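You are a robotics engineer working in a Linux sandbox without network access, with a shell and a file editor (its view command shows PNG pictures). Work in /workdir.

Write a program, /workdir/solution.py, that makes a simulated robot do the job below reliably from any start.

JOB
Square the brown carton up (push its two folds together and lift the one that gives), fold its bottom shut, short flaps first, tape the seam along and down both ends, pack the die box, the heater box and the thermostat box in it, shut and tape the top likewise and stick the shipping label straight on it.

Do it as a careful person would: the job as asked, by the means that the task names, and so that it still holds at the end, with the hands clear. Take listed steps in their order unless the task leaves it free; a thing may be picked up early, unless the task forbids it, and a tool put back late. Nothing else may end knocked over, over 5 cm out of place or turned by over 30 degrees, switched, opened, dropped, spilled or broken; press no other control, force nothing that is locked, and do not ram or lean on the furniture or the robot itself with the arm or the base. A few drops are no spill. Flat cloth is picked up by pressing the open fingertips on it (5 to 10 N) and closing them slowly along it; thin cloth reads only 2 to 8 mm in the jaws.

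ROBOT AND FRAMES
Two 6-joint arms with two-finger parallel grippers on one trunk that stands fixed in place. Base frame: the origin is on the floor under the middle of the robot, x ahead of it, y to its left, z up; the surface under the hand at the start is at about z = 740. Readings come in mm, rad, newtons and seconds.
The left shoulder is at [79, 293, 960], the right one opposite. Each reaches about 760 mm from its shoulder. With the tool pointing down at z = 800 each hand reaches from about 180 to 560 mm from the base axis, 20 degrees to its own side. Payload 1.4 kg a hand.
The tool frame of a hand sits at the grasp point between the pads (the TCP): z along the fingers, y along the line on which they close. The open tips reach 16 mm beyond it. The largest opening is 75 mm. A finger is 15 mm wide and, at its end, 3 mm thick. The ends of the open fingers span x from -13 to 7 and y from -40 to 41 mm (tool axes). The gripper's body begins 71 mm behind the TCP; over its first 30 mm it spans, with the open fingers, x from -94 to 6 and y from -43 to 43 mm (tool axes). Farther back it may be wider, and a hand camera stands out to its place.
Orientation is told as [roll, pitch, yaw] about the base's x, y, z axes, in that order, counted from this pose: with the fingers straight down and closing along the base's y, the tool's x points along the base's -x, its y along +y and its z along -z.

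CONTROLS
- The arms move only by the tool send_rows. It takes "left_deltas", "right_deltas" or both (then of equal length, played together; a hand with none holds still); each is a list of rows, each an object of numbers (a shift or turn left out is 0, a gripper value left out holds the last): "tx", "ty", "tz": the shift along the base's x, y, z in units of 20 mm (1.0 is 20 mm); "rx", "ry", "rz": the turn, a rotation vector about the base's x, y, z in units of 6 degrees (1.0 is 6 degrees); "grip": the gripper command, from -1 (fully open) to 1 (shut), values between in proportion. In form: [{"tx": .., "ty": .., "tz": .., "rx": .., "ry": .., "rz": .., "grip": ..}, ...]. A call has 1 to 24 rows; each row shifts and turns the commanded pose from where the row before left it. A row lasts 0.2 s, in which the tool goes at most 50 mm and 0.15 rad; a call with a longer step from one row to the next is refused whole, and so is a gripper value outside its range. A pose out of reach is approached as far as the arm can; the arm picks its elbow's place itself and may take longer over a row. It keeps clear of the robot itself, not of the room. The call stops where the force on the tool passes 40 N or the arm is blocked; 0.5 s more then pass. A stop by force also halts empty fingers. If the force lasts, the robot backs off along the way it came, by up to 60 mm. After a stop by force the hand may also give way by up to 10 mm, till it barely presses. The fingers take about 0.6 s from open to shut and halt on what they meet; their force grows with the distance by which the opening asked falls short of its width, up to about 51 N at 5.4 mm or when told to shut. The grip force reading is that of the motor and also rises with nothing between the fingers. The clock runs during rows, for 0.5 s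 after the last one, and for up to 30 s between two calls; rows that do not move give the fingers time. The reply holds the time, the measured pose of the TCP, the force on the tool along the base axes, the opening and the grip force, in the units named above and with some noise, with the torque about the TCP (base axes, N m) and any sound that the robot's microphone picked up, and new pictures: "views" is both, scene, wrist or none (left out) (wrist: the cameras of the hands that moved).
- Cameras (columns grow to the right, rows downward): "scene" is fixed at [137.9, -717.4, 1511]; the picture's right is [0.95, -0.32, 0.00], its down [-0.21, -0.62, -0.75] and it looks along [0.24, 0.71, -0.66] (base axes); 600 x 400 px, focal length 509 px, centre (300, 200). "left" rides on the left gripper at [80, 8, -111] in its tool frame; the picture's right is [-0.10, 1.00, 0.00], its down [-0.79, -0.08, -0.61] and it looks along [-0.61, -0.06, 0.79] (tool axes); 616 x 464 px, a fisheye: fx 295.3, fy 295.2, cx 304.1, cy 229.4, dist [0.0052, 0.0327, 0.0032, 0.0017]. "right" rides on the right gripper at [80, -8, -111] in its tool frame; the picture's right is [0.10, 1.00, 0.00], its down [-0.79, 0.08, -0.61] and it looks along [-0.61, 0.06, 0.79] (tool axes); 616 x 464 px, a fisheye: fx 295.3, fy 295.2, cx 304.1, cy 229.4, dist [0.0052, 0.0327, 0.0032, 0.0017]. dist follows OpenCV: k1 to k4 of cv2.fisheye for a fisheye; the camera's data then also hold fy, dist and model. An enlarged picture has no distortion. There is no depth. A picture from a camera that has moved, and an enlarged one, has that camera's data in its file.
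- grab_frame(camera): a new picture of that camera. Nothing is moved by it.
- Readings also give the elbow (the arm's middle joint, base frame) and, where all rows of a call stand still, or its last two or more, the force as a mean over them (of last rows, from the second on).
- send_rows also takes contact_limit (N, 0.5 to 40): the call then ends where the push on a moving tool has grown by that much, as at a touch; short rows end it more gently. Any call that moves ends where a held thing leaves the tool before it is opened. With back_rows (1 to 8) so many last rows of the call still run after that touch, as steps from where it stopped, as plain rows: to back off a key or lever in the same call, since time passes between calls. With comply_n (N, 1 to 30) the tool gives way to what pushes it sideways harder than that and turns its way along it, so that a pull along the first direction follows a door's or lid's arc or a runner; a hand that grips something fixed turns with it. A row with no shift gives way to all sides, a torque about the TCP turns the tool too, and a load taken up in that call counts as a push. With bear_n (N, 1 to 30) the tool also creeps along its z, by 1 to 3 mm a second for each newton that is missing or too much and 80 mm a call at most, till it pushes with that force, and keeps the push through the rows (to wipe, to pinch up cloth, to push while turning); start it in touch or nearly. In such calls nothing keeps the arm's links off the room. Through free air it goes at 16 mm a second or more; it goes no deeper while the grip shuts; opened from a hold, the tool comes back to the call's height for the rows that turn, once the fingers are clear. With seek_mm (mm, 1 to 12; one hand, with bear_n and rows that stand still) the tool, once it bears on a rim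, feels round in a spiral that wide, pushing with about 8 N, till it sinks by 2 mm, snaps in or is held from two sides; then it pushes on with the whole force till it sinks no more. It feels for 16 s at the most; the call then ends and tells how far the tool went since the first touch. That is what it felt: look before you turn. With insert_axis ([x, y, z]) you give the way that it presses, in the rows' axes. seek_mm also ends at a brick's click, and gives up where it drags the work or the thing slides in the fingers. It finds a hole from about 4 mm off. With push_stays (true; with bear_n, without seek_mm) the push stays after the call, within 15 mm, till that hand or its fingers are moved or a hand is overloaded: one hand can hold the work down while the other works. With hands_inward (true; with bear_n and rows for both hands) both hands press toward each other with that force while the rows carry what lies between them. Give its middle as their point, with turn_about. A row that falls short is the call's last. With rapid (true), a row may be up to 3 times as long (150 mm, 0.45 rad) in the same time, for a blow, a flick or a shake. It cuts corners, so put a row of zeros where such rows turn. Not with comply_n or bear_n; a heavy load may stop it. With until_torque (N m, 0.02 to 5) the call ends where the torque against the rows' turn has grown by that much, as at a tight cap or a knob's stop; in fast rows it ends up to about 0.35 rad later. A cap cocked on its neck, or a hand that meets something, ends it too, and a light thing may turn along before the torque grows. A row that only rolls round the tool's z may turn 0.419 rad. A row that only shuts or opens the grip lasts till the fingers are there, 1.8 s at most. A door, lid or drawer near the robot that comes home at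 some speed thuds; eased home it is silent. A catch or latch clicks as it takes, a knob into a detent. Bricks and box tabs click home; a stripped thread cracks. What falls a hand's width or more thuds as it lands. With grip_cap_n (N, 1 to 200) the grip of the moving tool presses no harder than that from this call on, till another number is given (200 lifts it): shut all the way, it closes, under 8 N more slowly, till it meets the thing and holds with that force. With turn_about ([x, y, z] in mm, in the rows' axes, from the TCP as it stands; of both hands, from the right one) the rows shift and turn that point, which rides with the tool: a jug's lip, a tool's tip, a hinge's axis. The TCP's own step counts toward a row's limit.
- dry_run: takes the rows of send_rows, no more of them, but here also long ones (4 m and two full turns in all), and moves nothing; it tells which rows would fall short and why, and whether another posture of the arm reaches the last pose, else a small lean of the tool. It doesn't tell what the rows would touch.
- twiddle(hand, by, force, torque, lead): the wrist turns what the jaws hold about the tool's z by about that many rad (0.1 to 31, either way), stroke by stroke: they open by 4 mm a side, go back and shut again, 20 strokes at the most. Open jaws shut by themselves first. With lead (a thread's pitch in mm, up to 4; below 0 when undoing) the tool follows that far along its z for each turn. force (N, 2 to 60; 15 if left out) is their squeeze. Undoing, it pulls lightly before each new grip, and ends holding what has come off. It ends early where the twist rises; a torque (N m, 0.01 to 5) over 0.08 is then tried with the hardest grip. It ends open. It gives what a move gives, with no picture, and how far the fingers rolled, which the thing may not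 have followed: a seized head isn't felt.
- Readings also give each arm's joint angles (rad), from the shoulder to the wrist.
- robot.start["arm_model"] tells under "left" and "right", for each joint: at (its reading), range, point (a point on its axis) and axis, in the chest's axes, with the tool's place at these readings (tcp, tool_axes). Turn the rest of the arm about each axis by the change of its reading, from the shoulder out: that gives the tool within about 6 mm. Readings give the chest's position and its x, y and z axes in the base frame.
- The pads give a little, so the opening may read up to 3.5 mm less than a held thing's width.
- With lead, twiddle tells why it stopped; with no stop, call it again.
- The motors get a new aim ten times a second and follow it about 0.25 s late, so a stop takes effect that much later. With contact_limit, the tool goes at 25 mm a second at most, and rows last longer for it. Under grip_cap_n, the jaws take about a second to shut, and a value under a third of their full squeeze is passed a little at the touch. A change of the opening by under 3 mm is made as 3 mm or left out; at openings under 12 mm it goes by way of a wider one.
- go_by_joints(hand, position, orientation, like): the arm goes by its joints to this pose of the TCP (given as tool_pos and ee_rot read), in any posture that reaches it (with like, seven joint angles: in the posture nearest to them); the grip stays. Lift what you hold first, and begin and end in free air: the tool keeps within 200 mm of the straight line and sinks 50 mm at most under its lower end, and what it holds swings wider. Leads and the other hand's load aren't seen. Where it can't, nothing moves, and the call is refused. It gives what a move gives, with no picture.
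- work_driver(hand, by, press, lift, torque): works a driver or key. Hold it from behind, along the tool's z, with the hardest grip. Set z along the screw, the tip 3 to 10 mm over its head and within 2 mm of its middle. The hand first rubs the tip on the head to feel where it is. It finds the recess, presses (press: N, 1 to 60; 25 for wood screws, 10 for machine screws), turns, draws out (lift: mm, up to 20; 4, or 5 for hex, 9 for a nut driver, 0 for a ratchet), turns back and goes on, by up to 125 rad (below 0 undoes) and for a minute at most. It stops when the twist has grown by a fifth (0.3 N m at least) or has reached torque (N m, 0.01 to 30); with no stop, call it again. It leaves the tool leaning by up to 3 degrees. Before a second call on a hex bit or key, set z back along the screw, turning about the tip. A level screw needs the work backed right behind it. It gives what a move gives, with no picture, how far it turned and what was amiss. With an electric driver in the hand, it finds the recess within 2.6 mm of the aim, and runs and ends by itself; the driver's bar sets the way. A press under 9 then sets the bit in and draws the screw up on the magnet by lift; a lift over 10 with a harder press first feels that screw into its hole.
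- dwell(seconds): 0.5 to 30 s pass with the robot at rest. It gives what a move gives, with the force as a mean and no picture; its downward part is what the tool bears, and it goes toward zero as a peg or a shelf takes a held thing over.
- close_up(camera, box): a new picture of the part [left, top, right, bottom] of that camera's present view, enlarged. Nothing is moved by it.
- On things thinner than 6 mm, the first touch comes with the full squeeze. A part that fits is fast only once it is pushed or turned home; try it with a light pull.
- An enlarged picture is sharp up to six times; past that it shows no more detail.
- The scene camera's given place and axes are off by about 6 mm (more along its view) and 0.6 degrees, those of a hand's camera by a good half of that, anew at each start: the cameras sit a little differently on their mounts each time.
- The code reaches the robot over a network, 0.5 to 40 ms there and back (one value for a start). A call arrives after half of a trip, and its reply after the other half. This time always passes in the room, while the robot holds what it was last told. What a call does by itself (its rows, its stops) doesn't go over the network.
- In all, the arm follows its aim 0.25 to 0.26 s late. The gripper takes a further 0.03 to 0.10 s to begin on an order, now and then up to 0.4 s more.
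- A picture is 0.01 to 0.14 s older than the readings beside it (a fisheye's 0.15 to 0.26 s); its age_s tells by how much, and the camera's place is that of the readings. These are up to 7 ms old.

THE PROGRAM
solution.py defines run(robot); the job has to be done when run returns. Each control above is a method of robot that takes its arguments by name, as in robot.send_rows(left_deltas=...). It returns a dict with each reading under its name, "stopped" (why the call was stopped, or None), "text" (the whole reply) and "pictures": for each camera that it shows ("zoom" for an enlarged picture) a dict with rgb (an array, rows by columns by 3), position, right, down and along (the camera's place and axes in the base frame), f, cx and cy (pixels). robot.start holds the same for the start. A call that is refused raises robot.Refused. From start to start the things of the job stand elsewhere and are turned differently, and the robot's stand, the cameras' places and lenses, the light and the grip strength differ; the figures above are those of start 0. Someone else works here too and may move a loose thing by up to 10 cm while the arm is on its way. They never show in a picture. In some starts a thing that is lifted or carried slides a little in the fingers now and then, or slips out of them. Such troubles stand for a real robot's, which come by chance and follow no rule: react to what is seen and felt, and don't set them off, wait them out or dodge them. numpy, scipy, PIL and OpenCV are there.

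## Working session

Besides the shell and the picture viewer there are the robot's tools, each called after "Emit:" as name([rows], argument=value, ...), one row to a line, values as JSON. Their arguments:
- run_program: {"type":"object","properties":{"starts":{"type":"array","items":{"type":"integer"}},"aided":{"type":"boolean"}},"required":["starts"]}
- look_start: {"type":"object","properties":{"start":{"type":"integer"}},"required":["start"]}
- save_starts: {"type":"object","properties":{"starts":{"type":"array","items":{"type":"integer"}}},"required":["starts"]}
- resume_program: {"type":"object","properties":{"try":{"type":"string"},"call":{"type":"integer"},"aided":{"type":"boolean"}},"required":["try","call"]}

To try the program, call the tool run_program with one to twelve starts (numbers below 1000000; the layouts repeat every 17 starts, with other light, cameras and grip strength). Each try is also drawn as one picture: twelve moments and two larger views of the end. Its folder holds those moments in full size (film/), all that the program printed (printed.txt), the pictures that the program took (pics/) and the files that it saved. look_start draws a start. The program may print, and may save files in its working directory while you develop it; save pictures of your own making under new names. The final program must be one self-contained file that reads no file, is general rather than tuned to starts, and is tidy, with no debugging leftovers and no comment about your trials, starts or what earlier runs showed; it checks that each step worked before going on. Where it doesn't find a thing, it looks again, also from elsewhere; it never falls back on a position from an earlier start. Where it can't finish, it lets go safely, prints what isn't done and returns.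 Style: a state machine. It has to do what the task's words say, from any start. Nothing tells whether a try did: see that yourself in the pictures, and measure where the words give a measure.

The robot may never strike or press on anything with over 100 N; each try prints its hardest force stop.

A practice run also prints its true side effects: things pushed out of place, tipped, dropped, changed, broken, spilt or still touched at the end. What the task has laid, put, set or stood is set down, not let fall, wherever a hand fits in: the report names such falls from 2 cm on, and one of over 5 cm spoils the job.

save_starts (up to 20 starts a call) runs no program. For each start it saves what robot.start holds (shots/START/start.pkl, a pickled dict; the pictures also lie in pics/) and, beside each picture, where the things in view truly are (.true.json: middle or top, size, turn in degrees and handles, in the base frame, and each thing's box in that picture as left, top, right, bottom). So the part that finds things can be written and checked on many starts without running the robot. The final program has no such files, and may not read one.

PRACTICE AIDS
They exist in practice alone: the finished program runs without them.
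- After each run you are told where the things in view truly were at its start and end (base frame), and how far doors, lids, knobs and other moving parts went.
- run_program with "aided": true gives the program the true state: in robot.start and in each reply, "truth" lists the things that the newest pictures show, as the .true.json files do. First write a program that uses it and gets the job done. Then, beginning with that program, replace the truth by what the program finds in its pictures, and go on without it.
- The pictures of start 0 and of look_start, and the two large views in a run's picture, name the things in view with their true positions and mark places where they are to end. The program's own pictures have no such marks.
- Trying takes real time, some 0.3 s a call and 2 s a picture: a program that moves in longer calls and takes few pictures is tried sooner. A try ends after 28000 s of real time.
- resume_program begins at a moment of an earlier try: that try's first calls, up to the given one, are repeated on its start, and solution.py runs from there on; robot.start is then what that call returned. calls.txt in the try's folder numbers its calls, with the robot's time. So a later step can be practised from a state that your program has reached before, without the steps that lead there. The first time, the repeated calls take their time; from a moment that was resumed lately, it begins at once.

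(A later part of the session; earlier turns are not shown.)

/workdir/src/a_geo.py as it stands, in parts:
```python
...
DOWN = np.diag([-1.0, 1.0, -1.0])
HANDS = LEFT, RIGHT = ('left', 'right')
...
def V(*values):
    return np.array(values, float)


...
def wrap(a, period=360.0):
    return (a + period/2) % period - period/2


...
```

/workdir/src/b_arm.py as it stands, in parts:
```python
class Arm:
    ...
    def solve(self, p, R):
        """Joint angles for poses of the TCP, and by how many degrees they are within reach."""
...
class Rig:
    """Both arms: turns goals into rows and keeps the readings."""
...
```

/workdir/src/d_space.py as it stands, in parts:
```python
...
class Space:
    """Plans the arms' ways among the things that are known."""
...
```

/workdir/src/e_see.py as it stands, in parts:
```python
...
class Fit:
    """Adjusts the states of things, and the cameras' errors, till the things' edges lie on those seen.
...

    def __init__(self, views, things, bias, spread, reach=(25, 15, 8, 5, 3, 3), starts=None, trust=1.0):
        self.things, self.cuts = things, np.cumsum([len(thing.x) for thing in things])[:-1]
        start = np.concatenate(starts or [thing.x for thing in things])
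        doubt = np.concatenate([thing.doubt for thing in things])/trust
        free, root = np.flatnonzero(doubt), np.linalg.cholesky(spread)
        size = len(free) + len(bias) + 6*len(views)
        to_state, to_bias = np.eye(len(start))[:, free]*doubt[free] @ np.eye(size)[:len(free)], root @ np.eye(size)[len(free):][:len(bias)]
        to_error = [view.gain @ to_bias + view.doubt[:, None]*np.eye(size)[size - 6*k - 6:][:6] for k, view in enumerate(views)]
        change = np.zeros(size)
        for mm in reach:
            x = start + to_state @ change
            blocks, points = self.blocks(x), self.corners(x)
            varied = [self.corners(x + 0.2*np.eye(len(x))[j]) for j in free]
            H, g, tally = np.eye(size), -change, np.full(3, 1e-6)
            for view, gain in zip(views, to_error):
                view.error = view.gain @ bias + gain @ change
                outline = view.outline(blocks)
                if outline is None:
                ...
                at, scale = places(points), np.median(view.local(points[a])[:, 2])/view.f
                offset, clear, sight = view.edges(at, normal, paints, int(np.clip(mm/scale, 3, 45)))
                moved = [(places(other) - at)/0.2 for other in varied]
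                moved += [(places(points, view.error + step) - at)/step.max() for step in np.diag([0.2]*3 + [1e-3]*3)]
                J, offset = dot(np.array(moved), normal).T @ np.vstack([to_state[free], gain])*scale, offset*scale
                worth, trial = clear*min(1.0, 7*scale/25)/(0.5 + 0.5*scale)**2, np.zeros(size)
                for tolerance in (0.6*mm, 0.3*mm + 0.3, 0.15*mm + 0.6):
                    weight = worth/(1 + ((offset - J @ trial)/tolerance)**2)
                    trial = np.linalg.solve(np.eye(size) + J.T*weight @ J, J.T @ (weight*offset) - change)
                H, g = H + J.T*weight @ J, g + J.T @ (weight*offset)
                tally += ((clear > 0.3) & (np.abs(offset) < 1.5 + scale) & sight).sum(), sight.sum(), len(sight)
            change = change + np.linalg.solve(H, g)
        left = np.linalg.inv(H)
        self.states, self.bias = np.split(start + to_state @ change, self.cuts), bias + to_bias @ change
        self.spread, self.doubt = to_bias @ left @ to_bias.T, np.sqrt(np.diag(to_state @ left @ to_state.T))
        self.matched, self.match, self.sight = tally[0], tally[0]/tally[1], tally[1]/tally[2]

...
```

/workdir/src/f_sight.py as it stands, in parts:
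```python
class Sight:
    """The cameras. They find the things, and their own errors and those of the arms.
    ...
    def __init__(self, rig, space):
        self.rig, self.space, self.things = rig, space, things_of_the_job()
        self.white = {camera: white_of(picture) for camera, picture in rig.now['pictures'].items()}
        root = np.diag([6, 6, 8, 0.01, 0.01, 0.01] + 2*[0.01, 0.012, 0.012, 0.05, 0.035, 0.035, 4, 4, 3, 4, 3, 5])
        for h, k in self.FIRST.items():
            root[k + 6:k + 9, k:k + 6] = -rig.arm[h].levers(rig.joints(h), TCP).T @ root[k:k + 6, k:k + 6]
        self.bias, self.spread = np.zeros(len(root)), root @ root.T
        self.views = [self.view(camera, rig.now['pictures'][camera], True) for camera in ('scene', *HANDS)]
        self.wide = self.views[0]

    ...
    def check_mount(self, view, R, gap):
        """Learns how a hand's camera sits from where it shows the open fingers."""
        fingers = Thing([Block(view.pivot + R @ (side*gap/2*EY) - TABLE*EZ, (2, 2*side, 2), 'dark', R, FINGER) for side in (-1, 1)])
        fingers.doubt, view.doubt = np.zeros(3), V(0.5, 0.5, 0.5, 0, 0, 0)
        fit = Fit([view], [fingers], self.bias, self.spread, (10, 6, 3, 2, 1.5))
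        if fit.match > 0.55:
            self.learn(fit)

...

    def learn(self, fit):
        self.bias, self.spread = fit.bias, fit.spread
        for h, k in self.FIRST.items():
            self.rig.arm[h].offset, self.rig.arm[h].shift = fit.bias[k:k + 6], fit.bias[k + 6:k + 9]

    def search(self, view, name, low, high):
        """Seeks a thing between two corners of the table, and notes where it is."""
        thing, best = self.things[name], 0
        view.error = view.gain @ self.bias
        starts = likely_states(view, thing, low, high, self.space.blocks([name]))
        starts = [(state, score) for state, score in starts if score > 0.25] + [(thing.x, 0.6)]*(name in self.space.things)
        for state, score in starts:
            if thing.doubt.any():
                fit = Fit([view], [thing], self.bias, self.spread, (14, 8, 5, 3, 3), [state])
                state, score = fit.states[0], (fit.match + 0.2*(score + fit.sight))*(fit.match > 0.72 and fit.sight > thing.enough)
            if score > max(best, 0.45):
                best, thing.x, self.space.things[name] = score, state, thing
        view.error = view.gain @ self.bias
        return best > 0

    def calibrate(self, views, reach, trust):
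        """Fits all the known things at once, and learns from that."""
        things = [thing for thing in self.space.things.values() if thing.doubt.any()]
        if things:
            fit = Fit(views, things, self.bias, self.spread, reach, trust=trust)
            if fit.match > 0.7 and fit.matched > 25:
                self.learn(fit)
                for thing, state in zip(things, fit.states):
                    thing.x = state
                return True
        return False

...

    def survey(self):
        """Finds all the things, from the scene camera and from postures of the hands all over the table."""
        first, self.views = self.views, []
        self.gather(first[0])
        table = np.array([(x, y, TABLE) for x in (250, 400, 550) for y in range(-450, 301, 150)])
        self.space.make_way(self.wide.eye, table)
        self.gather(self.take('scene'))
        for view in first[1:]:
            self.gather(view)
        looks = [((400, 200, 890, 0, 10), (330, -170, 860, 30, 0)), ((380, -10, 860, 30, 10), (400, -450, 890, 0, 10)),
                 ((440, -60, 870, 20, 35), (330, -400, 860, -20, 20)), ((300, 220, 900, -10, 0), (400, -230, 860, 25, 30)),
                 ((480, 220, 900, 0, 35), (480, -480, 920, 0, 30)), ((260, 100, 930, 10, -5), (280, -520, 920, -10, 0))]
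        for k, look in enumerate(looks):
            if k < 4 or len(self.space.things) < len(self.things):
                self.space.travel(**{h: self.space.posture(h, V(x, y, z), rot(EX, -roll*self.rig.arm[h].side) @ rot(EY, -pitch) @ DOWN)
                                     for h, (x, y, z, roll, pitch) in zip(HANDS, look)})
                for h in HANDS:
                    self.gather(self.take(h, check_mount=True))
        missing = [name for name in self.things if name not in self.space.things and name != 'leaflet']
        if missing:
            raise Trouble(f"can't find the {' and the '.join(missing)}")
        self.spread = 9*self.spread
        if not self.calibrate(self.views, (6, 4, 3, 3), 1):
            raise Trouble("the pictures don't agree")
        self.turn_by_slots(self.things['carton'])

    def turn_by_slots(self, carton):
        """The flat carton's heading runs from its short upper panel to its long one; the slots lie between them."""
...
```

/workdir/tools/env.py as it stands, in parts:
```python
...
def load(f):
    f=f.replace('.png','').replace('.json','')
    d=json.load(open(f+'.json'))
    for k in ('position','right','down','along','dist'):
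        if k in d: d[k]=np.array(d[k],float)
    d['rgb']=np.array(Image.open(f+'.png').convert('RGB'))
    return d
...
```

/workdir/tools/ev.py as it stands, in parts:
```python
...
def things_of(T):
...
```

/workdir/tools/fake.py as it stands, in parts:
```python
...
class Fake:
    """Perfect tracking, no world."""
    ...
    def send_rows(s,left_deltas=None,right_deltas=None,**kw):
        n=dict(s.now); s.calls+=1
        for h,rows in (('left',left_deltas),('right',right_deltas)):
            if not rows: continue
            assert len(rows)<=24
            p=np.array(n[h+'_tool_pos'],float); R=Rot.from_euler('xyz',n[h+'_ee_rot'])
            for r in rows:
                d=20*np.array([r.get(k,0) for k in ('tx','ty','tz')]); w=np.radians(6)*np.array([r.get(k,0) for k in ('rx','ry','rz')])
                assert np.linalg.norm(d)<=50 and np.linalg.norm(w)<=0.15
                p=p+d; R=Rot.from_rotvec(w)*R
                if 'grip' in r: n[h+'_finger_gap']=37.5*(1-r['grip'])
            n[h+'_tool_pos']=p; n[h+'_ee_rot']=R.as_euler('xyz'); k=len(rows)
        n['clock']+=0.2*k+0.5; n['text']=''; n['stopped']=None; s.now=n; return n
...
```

```bash
cd /workdir; python3 - <<'E'
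p='/workdir/src/e_see.py'; s=open(p).read()
s=s.replace("starts=None, trust=1.0):","starts=None, trust=1.0, guess=None):")
s=s.replace("        change = np.zeros(size)\n","        change = np.zeros(size) if guess is None else np.linalg.lstsq(to_bias, guess - bias, rcond=None)[0]\n")
s=s.replace("""                    trial = np.linalg.solve(np.eye(size) + J.T*weight @ J, J.T @ (weight*offset) - change)""","""                    trial = np.linalg.solve(np.eye(size) + J.T*weight @ J, J.T @ (weight*offset))""")
open(p,'w').write(s)
p='/workdir/src/f_sight.py'; s=open(p).read()
s=s.replace("        self.bias, self.spread = np.zeros(len(root)), root @ root.T\n","        self.prior = self.bias, self.spread = np.zeros(len(root)), root @ root.T\n")
s=s.replace("""        fit = Fit([view], [fingers], self.bias, self.spread, (10, 6, 3, 2, 1.5))
        if fit.match > 0.55:
            self.learn(fit)""","""        fit = Fit([view], [fingers], *self.prior, (10, 6, 3, 2, 1.5))
        if fit.match > 0.55:
            self.bias, self.prior = self.bias + fit.bias - self.prior[0], (fit.bias, fit.spread)""")
a=s.index("    def learn(self"); b=s.index("    def search(self"); s=s[:a]+s[b:]
a=s.index("    def calibrate(self"); b=s.index("    def survey(self")
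s=s[:a]+'''    def calibrate(self, views, known, reach, trust):
        """Fits all the known things at once, and learns the errors from that."""
        things = [thing for thing in self.space.things.values() if thing.doubt.any()]
        fit = things and Fit(views, things, *known, reach, trust=trust, guess=self.bias)
        if not fit or fit.match < 0.7 or fit.matched < 25:
            return False
        self.bias, self.spread = fit.bias, fit.spread
        for h, k in self.FIRST.items():
            self.rig.arm[h].offset, self.rig.arm[h].shift = fit.bias[k:k + 6], fit.bias[k + 6:k + 9]
        for thing, state in zip(things, fit.states):
            thing.x = state
        return True

    def gather(self, view):
        """Learns from a view, and seeks in it what is still missing."""
        if view.doubt.any() and not self.calibrate([view], (self.bias, 2*self.spread), (35, 25, 15, 8, 5), 8):
            return
        self.views.append(view)
        for name in self.things:
            if name not in self.space.things:
                self.search(view, name, *self.REGION)
        self.calibrate(self.views, self.prior, (6, 3), 1)

'''+s[b:]
s=s.replace("""        self.spread = 9*self.spread
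        if not self.calibrate(self.views, (6, 4, 3, 3), 1):""","""        if not self.calibrate(self.views, self.prior, (4, 3, 3), 1):""")
open(p,'w').write(s)
E
cat > tools/replay.py <<'E'
exec(open('/workdir/tools/ev.py').read()); exec(open('/workdir/tools/fake.py').read())
from multiprocessing import Pool
cv2.setNumThreads(1)
def put(rig,e):
    n=dict(rig.now)
    for h in HANDS:
        n[h+'_tool_pos']=e['pose'][h][0]; n[h+'_ee_rot']=Rotation.from_matrix(e['pose'][h][1]@DOWN).as_euler('xyz'); n[h+'_finger_gap']=rig.arm[h].gap=e['gap'][h]
    rig.now=n
def job(s):
    d=pickle.load(open(f'runs/059_start{s}/log.pkl','rb')); rig=Rig(Fake(s)); sp=Space(rig); S=Sight(rig,sp); T=things_of(d['T']); t0=time.time()
    first,S.views=S.views,[]; S.gather(first[0]); L={(e['tag'],e['cam']):e for e in d['log']}
    def view(k): e=L[k]; put(rig,e); return S.view(e['cam'],e['pic'])
    S.gather(view(('park','scene')))
    for v in first[1:]: S.gather(v)
    use=[(t,t[:-1]) for t in USE if (t,t[:-1]) in L]
    for k in use: S.gather(view(k))
    S.calibrate(S.views,S.prior,(4,3,3),1); S.turn_by_slots(S.things['carton'])
    o=f'{s}: {len(S.views)}v {time.time()-t0:.0f}s sc{S.bias[:3]}{np.degrees(S.bias[3:6])}'
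    for n,t in sp.things.items():
        if n in T: o+=f' {n[:4]}{V(*(t.x-T[n].x)[:2],wrap(t.x[2]-T[n].x[2],360 if n=="carton" else t.period)).round().astype(int)}'
    R=[]
    for k in L:
        if k in use or k[0][-1]=='8': continue
        if k[1]=='scene': continue
        v=view(k); e0=v.error.copy(); v.doubt=V(6,6,6,.02,.02,.02)
        f=Fit([v],[t for t in sp.things.values() if t.doubt.any()],S.bias,S.spread*1e-6,(15,8,5,3,3),trust=100)
        if f.match>0.75 and f.matched>60: R.append(v.error-e0)
    R=np.array(R); return o+f'\n     held-out n{len(R)} rms {np.sqrt((R**2).mean(0))*V(1,1,1,57,57,57)} max {np.abs(R).max(0)[:3]}'
USE=['left6','right3','left1','right6','left2','right2']
if __name__=='__main__':
    for o in Pool(4).map(job,(9,2,0,11,12,15)): print(o)
E
OMP_NUM_THREADS=1 python3 tools/replay.py
```

```text
9: 10v 10s sc[-1.4 -2.1 11.9][ 0.1  0.5 -0.3] cart[-3  0  0] tape[-4  0  0] leaf[-122  -55 -168] labe[-1  0 -1] ther[-2  0  0] die [-3  1 -1] heat[-2  0  0]
     held-out n10 rms [1.2 1.1 1.8 0.4 0.4 0.4] max [2.4 1.9 2.8]
2: 9v 10s sc[-2.9 -4.2  2.1][-0.   0.6 -0.3] cart[1 2 0] tape[ 2  0 -1] leaf[-393 -491  -83] ther[1 4 2] die [3 4 0] heat[ 2  3 -1] labe[2 5 0]
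     held-out n12 rms [1.3 2.  2.  0.4 0.4 0.3] max [3.6 4.8 3.5]
0: 10v 11s sc[-0.2 -5.2  9.4][ 0.1  0.3 -0. ] cart[-2  2 -1] leaf[-9  0  0] die [0 3 0] heat[-1  1  1] labe[-1  1  0] ther[0 1 0] tape[-2  1  0]
     held-out n12 rms [1.9 1.2 2.  0.3 0.3 0.2] max [4.5 2.1 4.5]
11: 9v 11s sc[  3.5   0.4 -17.6][0.1 0.9 0.2] leaf[-374  215 -114] heat[-2 -2  0] cart[-5 -2  1] labe[-2 -1  0] ther[-1 -1  0] tape[ 34 -23  66]
     held-out n9 rms [2.3 2.2 2.  0.9 1.1 0.5] max [4.5 4.1 3.2]
12: 9v 6s sc[ 4.2 -9.6 -6. ][ 0.9  0.  -0. ] cart[-3 -2  0] labe[ 0 -1  0] die [ 0 -2  0] ther[ 0  1 -1] heat[ 0  1 -1] tape[ 42 -24  83]
     held-out n11 rms [1.  0.9 1.8 0.2 0.3 0.2] max [1.9 1.7 3.2]
15: 9v 6s sc[1.6 6.2 1.3][-0.1  0.1  0. ] cart[ 1 -2  1] labe[-1  1  1] leaf[ 70 255 152] ther[-2  0  1] heat[-4 -1  0] tape[ 33 -18  56]
     held-out n11 rms [2.9 2.  2.  0.3 0.5 0.3] max [7.  5.3 4.6]
```

```bash
cd /workdir; ls; ls src dev tools; wc -l src/*.py; cat mk.sh
```

```text
__pycache__
dev
mk.sh
pics
runs
shots
solution.py
src
start0
tools
dev:
base.py
cam.py
dbg.py
e1.py
e10.py
e11.py
e12.py
e12_stood.py
e13.py
e14.py
e15.py
e16.py
e17.py
e18.py
e19.py
e2.py
e20.py
e21.py
e22.py
e23.py
e24.py
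e25.py
e26.py
e27.py
e28.py
e29.py
e3.py
e30.py
e31.py
e32.py
e33.py
e4.py
e5.py
e6.py
e7.py
e8.py
e9.py
kin.py
kin_old.py
lib.py
t1.py

src:
a_geo.py
b_arm.py
c_things.py
d_space.py
dev.py
e_see.py
f_sight.py
survey.py

tools:
aik.py
crop.py
env.py
ev.py
fake.py
mont.py
replay.py
   89 src/a_geo.py
  269 src/b_arm.py
   97 src/c_things.py
  120 src/d_space.py
   26 src/dev.py
  242 src/e_see.py
  170 src/f_sight.py
   12 src/survey.py
 1025 total
#!/bin/bash
cd /workdir
: > solution.py
for f in "$@"; do cat src/$f*.py >> solution.py; done
if [ -n "$CK" ]; then f=$(ls $CK); echo "RESUME = '$(base64 -w0 $f)'" >> solution.py; echo $f; fi
python3 -m py_compile solution.py
```

```bash
cd /workdir; cat src/a_geo.py src/b_arm.py
```

```text
import math

import cv2
import numpy as np
from scipy.spatial.transform import Rotation

EX, EY, EZ = np.eye(3)
FLAT = np.array([1.0, 1.0, 0.0])
DOWN = np.diag([-1.0, 1.0, -1.0])
HANDS = LEFT, RIGHT = ('left', 'right')
OTHER = {LEFT: RIGHT, RIGHT: LEFT}
TABLE = 740.0
TCP, TIP = np.zeros(3), 16*EZ
CORNERS = np.array([(x, y, z) for x in (-1, 1) for y in (-1, 1) for z in (-1, 1)], float)


class Trouble(Exception):
    """A step did not work."""


def V(*values):
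    return np.array(values, float)


def norm(v):
    return float(np.linalg.norm(v))


def unit(v):
    return v/np.linalg.norm(v, axis=-1, keepdims=True)


def dot(a, b):
    return (a*b).sum(-1)


def cross(a, b):
    return a[..., [1, 2, 0]]*b[..., [2, 0, 1]] - a[..., [2, 0, 1]]*b[..., [1, 2, 0]]


def sind(a):
    return np.sin(np.radians(a))


def cosd(a):
    return np.cos(np.radians(a))


def heading(v):
    return math.degrees(math.atan2(v[1], v[0]))


def toward(degrees):
    return V(cosd(degrees), sind(degrees), 0)


def wrap(a, period=360.0):
    return (a + period/2) % period - period/2


def exp_rot(v):
    return cv2.Rodrigues(np.asarray(v, float))[0]


def log_rot(R):
    return Rotation.from_matrix(R).as_rotvec()


def rot(axis, degrees):
    return exp_rot(unit(axis)*math.radians(degrees))


def rz(degrees):
    return rot(EZ, degrees)


def frame(z, y=None, x=None):
    """Tool axes from the fingers' direction and a wish for the y or the x axis."""
    z = unit(z)
    x = unit(cross(y, z) if y is not None else x - z*(x @ z))
    return np.column_stack([x, cross(z, x), z])


def on_table(p):
    return V(p[0], p[1], TABLE)


# ---------------------------------------------------------------- the arms

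class Arm:
    """Kinematics of one arm, and what it takes to make its soft joints arrive.

    Joint angles are those of the motors; the true arm differs from them by offset, and is shifted as a whole."""
    UPPER, FORE, CRANK, WRIST, HAND = 264.0, math.hypot(245, 60), math.atan2(60, 245), 74.0, V(44, 0, 166.35)
    STIFFNESS = V(80, 80, 80, 10, 10, 10)
    FRICTION = V(6, 21, 19, 21, 17, 17)*1e-3
    TIPS, FINGERS, LINKS = 8, 36, 12

    def __init__(self, hand, start):
        self.side = 1 if hand == LEFT else -1
        self.base = V(*start['chest position']) + V(60, 300*self.side, 0)
        self.low, self.high = np.delete(start['arm_model'][hand]['range'], 2, axis=0).T
        self.offset, self.shift = np.zeros(6), np.zeros(3)
        self.load, self.held, self.gap = None, np.zeros((0, 4)), 75.0
        self.sag, self.drag = np.zeros(6), self.FRICTION.copy()
        self.doubt = np.array([np.diag([10e-3, 0.3*f])**2 for f in self.FRICTION])

    def rest(self, q):
        """Takes this posture as both wanted and commanded."""
        self.q = self.believed = self.seen = self.command = q
        self.lean, self.effort, self.trim = np.zeros((3, 6))

    def plane(self, azimuth):
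        c, s = np.cos(azimuth)[..., None], np.sin(azimuth)[..., None]
        return c*EX + s*EY, c*EY - s*EX

    def chain(self, q):
        """Shoulder, elbow, knuckle, wrist and TCP, the tool's axes and the six joint axes."""
        q = (q + self.offset)[..., None]
        out, left = self.plane(-self.side*q[..., 0, 0])

        def link(angle):
            return np.sin(angle)*out + np.cos(angle)*EZ
        pitch = q[..., 1:4, :].sum(-2)
        shoulder = self.base + self.shift + 20*out
        elbow = shoulder + self.UPPER*link(q[..., 1, :])
        knuckle = elbow + self.FORE*link(q[..., 1, :] + q[..., 2, :] - self.CRANK)
        wrist = knuckle + self.WRIST*link(pitch)
        back = link(pitch + math.pi/2)
        z = np.sin(q[..., 4, :])*link(pitch) - self.side*np.cos(q[..., 4, :])*left
        x = np.cos(q[..., 5, :])*back - self.side*np.sin(q[..., 5, :])*cross(z, back)
        tcp = wrist + self.HAND[0]*x + self.HAND[2]*z
        axes = [-self.side*EZ + 0*z, left, left, left, -self.side*back, -self.side*z]
        return np.stack([shoulder, elbow, knuckle, wrist, tcp], -2), np.stack([x, cross(z, x), z], -1), np.stack(axes, -2)

    def pose(self, q):
        points, R, _ = self.chain(q)
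        return points[..., 4, :], R

    def solve(self, p, R):
        """Joint angles for poses of the TCP, and by how many degrees they are within reach."""
        x, z = R[..., 0], R[..., 2]
        wrist = p - R @ self.HAND - self.base - self.shift
        azimuth = np.arctan2(wrist[..., 1], wrist[..., 0])
        out, left = self.plane(azimuth)
        pitch = (np.arctan2(dot(z, out), z[..., 2]) + 1) % (2*math.pi) - 1
        back = np.cos(pitch)[..., None]*out - np.sin(pitch)[..., None]*EZ
        a, b = dot(wrist, out) - 20 - self.WRIST*np.sin(pitch), wrist[..., 2] - self.WRIST*np.cos(pitch)
        bend = np.arccos(np.clip((a*a + b*b - self.UPPER**2 - self.FORE**2)/(2*self.UPPER*self.FORE), -1, 1))
        lift = np.arctan2(a, b) - np.arctan2(self.FORE*np.sin(bend), self.UPPER + self.FORE*np.cos(bend))
        q = np.stack([-self.side*azimuth, lift, bend + self.CRANK, pitch - lift - bend - self.CRANK,
                      np.arccos(np.clip(-self.side*dot(z, left), -1, 1)),
                      -self.side*np.arctan2(dot(cross(back, x), z), dot(back, x))], -1) - self.offset
        return q, self.margin(q) - np.maximum(0, np.hypot(a, b) - self.UPPER - self.FORE)

    def margin(self, q):
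        """Degrees to the joints' ends, to the stretched elbow and to the wrist over the shoulder."""
        lift, bend, pitch = q[..., 1], q[..., 2] - self.CRANK, q[..., 1:4].sum(-1)
        reach = 20 + self.UPPER*np.sin(lift) + self.FORE*np.sin(lift + bend) + self.WRIST*np.sin(pitch)
        ends = np.degrees(np.minimum(q - self.low, self.high - q).min(-1))
        return np.minimum(np.minimum(ends, np.degrees(bend) - 15), (reach - 90)/3)

    def levers(self, q, point):
        """How a point of the tool moves with each joint."""
        points, R, axes = self.chain(q)
        return cross(axes, points[4] + R @ point - np.vstack([self.base, points[[0, 1, 2, 3, 3]]]))

    def windup(self, q, force, point):
        """How far the joints must be wound up to bear the load and exert this force at a point of the tool."""
        torque = self.levers(q, point) @ force
        if self.load is not None:
            torque = torque + self.load[0]*self.levers(q, self.load[1])[:, 2]
        return torque/1000/self.STIFFNESS

    def aim(self, q, effort):
        """The posture to command so that the joints come to q."""
        self.lean = np.clip(self.lean + (q - self.believed)/0.004, -1, 1)
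        self.q = self.believed = q
        self.effort = effort
        self.command = np.clip(q + self.sag + self.lean*self.drag + effort, self.low + 0.01, self.high - 0.01)
        self.command[2] = max(self.command[2], self.CRANK + 0.1)
        return self.command

    def observe(self, q):
        """In free air: learns each joint's sag and friction (a Kalman filter) from where it came to rest."""
        moved, wound = q - self.seen, self.command - q - self.effort
        for j in range(6):
            P = self.doubt[j] + np.diag([2e-3 + 0.01*min(1.0, norm(moved)), 3e-4])**2
            if abs(self.lean[j]) > 0.95 and moved[j]*self.lean[j] > 0.006:
                H = V(1, np.sign(self.lean[j]))
                gain = P @ H/(H @ P @ H + 4e-3**2)
                step = gain*np.clip(wound[j] - self.sag[j] - H[1]*self.drag[j], -0.04, 0.04)
                self.sag[j] += step[0]
                self.drag[j] = np.clip(self.drag[j] + step[1], 0.4*self.FRICTION[j], 2*self.FRICTION[j])
                P = P - np.outer(gain, H @ P)
            self.doubt[j] = P
        self.sag = np.clip(self.sag, wound - 1.2*self.drag, wound + 1.2*self.drag)
        self.lean = np.clip((wound - self.sag)/self.drag, -1, 1)
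        self.believed = self.seen = q

    def steer(self, q, normals, point, gain):
        """In touch: winds the joints up against the error that lies across these directions."""
        error = self.q - q
        if len(normals):
            N = self.levers(self.q, point) @ np.array(normals).T
            give = N/self.STIFFNESS[:, None]
            error = error - give @ np.linalg.solve(N.T @ give, N.T @ error)
        self.trim = self.trim + gain*error

    def spheres(self, q, gap=None):
        """Centres and radii of balls that cover the arm, the hand and what it holds; the fingertips come first."""
        half = (self.gap if gap is None else gap)/2
        fingers = [(x, s*(half + r - 1), z, r) for z, xs, r in (
            (12, (-3, 2), 4), (-2, (-11, 0), 6), (-18, (-22, -2), 8), (-35, (-38, -21, -4), 10), (-53, (-72, -50, -28, -7), 13))
            for x in xs for s in (-1, 1)]
        body = [(x, y, -84, 14) for x in (-80, -56, -32, -8) for y in (-29, 29)] + [(-80, 0, -84, 14), (-8, 0, -84, 14)]
        rest = [(-44, 0, -115, 31), (-44, 0, -145, 33), (20, 0, -115, 10), (50, 0, -120, 10), (90, 0, -121, 20)]
        local = np.vstack([fingers + body + rest, self.held])
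        points, R, axes = self.chain(q)
        shoulder, elbow, knuckle, wrist, tcp = (points[..., k, :] for k in range(5))
        crank = elbow + 60*unit(cross(knuckle - elbow, axes[..., 2, :]))
        links = [wrist, wrist + 45*self.side*axes[..., 4, :], knuckle] + [knuckle + s*(crank - knuckle) for s in (0.25, 0.5, 0.75, 1)]
        links += [elbow + s*(shoulder - elbow) for s in (0, 0.25, 0.5, 0.75, 1)]
        centres = np.concatenate([tcp[..., None, :] + local[:, :3] @ np.swapaxes(R, -1, -2), np.stack(links, -2)], -2)
        return centres, np.concatenate([local[:, 3], [38, 33, 42, 38, 38, 45, 50, 48, 40, 40, 40, 45]])


class Goal:
    """Where a point of the tool is to go, with the tool's axes and the opening; any push means that it touches."""

    def __init__(self, at=None, R=None, gap=None, push=None, point=TIP, q=None):
        self.at, self.R, self.gap, self.point, self.q = at, R, gap, point, q
        self.touch = push is not None
        self.push = push if self.touch else np.zeros(3)


class Rig:
    """Both arms: turns goals into rows and keeps the readings."""

    def __init__(self, robot):
        self.robot, self.now, self.heard = robot, robot.start, ''
        self.arm, self.nominal = ({h: Arm(h, robot.start) for h in HANDS} for _ in range(2))
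        self.sent = {}
        for h in HANDS:
            self.rest(h)

    def rest(self, h):
        self.arm[h].rest(self.joints(h))
        self.sent[h] = self.reading(h)

    def call(self, name, **arguments):
        try:
            reply = getattr(self.robot, name)(**arguments)
        except self.robot.Refused as why:
            raise Trouble(f'the robot refused: {why}') from why
        if 'left_tool_pos' in reply:
            self.now = reply
        self.heard += ''.join(line for line in reply['text'].split('\n') if line.startswith('heard'))
        return reply

    def reading(self, h):
        return V(*self.now[h + '_tool_pos']), Rotation.from_euler('xyz', self.now[h + '_ee_rot']).as_matrix() @ DOWN

    def joints(self, h):
        return self.nominal[h].solve(*self.reading(h))[0]

    def pose(self, h):
        return self.arm[h].pose(self.joints(h))

    def where(self, h, point=TIP):
        p, R = self.pose(h)
        return p + R @ point

    def wanted(self, h, point=TIP):
        p, R = self.arm[h].pose(self.arm[h].q)
        return p + R @ point, R

    def gap(self, h):
        return self.now[h + '_finger_gap']

    def leg(self, h, goal, speed, turn):
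        """Number of rows to a goal, and the joints as a function of the share of the way."""
        arm = self.arm[h]
        q0, (p0, R0) = arm.q, self.wanted(h, goal.point)
        if goal.q is not None:
            p, R = arm.pose(q0 + np.linspace(0, 1, 6)[:, None]*(goal.q - q0))
            way = np.linalg.norm(np.diff(p + R @ goal.point, axis=0), axis=1).max()*5
            swing = max(norm(log_rot(b @ a.T)) for a, b in zip(R, R[1:]))*5
            return max(way/speed, math.degrees(max(swing, np.abs(goal.q - q0).max()/1.5))/turn)/0.2, lambda s: q0 + s*(goal.q - q0)
        shift = np.zeros(3) if goal.at is None else goal.at - p0
        swing = np.zeros(3) if goal.R is None else log_rot(goal.R @ R0.T)

        def joints(s):
            R = exp_rot(s*swing) @ R0
            q, margin = arm.solve(p0 + s*shift - R @ goal.point, R)
            self.margin = min(self.margin, margin)
            return np.clip(q, arm.low + 0.02, arm.high - 0.02)
        return max(norm(shift)/speed, math.degrees(norm(swing))/turn)/0.2, joints

    def move(self, speed=230, turn=40, hold=0, settle=0, cap=None, **ways):
        """Moves the named hands through their goals, in step; with settle, till they are that near (mm)."""
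        ways = {h: w if isinstance(w, list) else [w] for h, w in ways.items() if w}
        rows = {h: [] for h in ways}
        self.margin = 90.0
        last = max(map(len, ways.values())) - 1
        for k in range(last + 1):
            goals = {h: w[min(k, len(w) - 1)] for h, w in ways.items()}
            legs = {h: self.leg(h, g, speed, turn) for h, g in goals.items()}
            length = max(leg[0] for leg in legs.values())
            head, tail = [0.5]*int(k == 0 and length > 1.5), [0.6, 0.25]*(k == last)
            steps = head + [1.0]*max(k < last, math.ceil(length - sum(head + tail) - 0.05)) + tail
            effort = {h: self.arm[h].effort for h in ways}
            for h, g in goals.items():
                self.arm[h].trim = self.arm[h].trim*g.touch
            for s in np.cumsum(steps)/sum(steps):
                aims = {}
                for h, g in goals.items():
                    arm, q = self.arm[h], legs[h][1](s)
                    wound = (1 - s)*effort[h] + s*(arm.windup(q, g.push, g.point) + arm.trim)
                    aims[h] = self.nominal[h].pose(arm.aim(q, wound))
                self.add_rows(rows, aims, goals)
        self.send({h: r + [{'tx': 0.0}]*hold for h, r in rows.items()}, **({'grip_cap_n': cap} if cap else {}))
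        free = [h for h, g in goals.items() if not g.touch]
        for h in goals:
            if h in free:
                self.arm[h].observe(self.joints(h))
            self.arm[h].seen = self.joints(h)
        for _ in range(3*bool(settle)):
            off = {h: Goal(point=goals[h].point) for h in free
                   if norm(self.where(h, goals[h].point) - self.wanted(h, goals[h].point)[0]) > settle}
            if off:
                self.move(**off)

    def steer(self, h, normals=(), point=TIP, gain=0.6):
        self.arm[h].steer(self.joints(h), normals, point, gain)

    def add_rows(self, rows, aims, goals):
        steps = {h: np.concatenate([(p - self.sent[h][0])/20, np.degrees(log_rot(R @ self.sent[h][1].T))/6])
                 for h, (p, R) in aims.items()}
        parts = math.ceil(max(max(norm(s[:3])/2.48, norm(s[3:])/1.42, 1e-6) for s in steps.values()))
        for h, step in steps.items():
            row = dict(zip(('tx', 'ty', 'tz', 'rx', 'ry', 'rz'), map(float, step/parts)))
            if goals[h].gap is not None:
                row['grip'] = float(np.clip(1 - goals[h].gap/37.5, -1, 1))
            rows[h] += [row]*parts
            self.sent[h] = aims[h]

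    def send(self, rows, **options):
        for i in range(0, len(next(iter(rows.values()))), 24):
            reply = self.call('send_rows', **{h + '_deltas': r[i:i + 24] for h, r in rows.items()}, **options)
            for h in HANDS:
                self.arm[h].gap = self.gap(h)
            if reply['stopped'] or 'out of reach' in reply['text']:
                for h in rows:
                    self.rest(h)
                raise Trouble(f"the {' and '.join(rows)} hand was stopped: {reply['stopped'] or 'out of reach'}")
```

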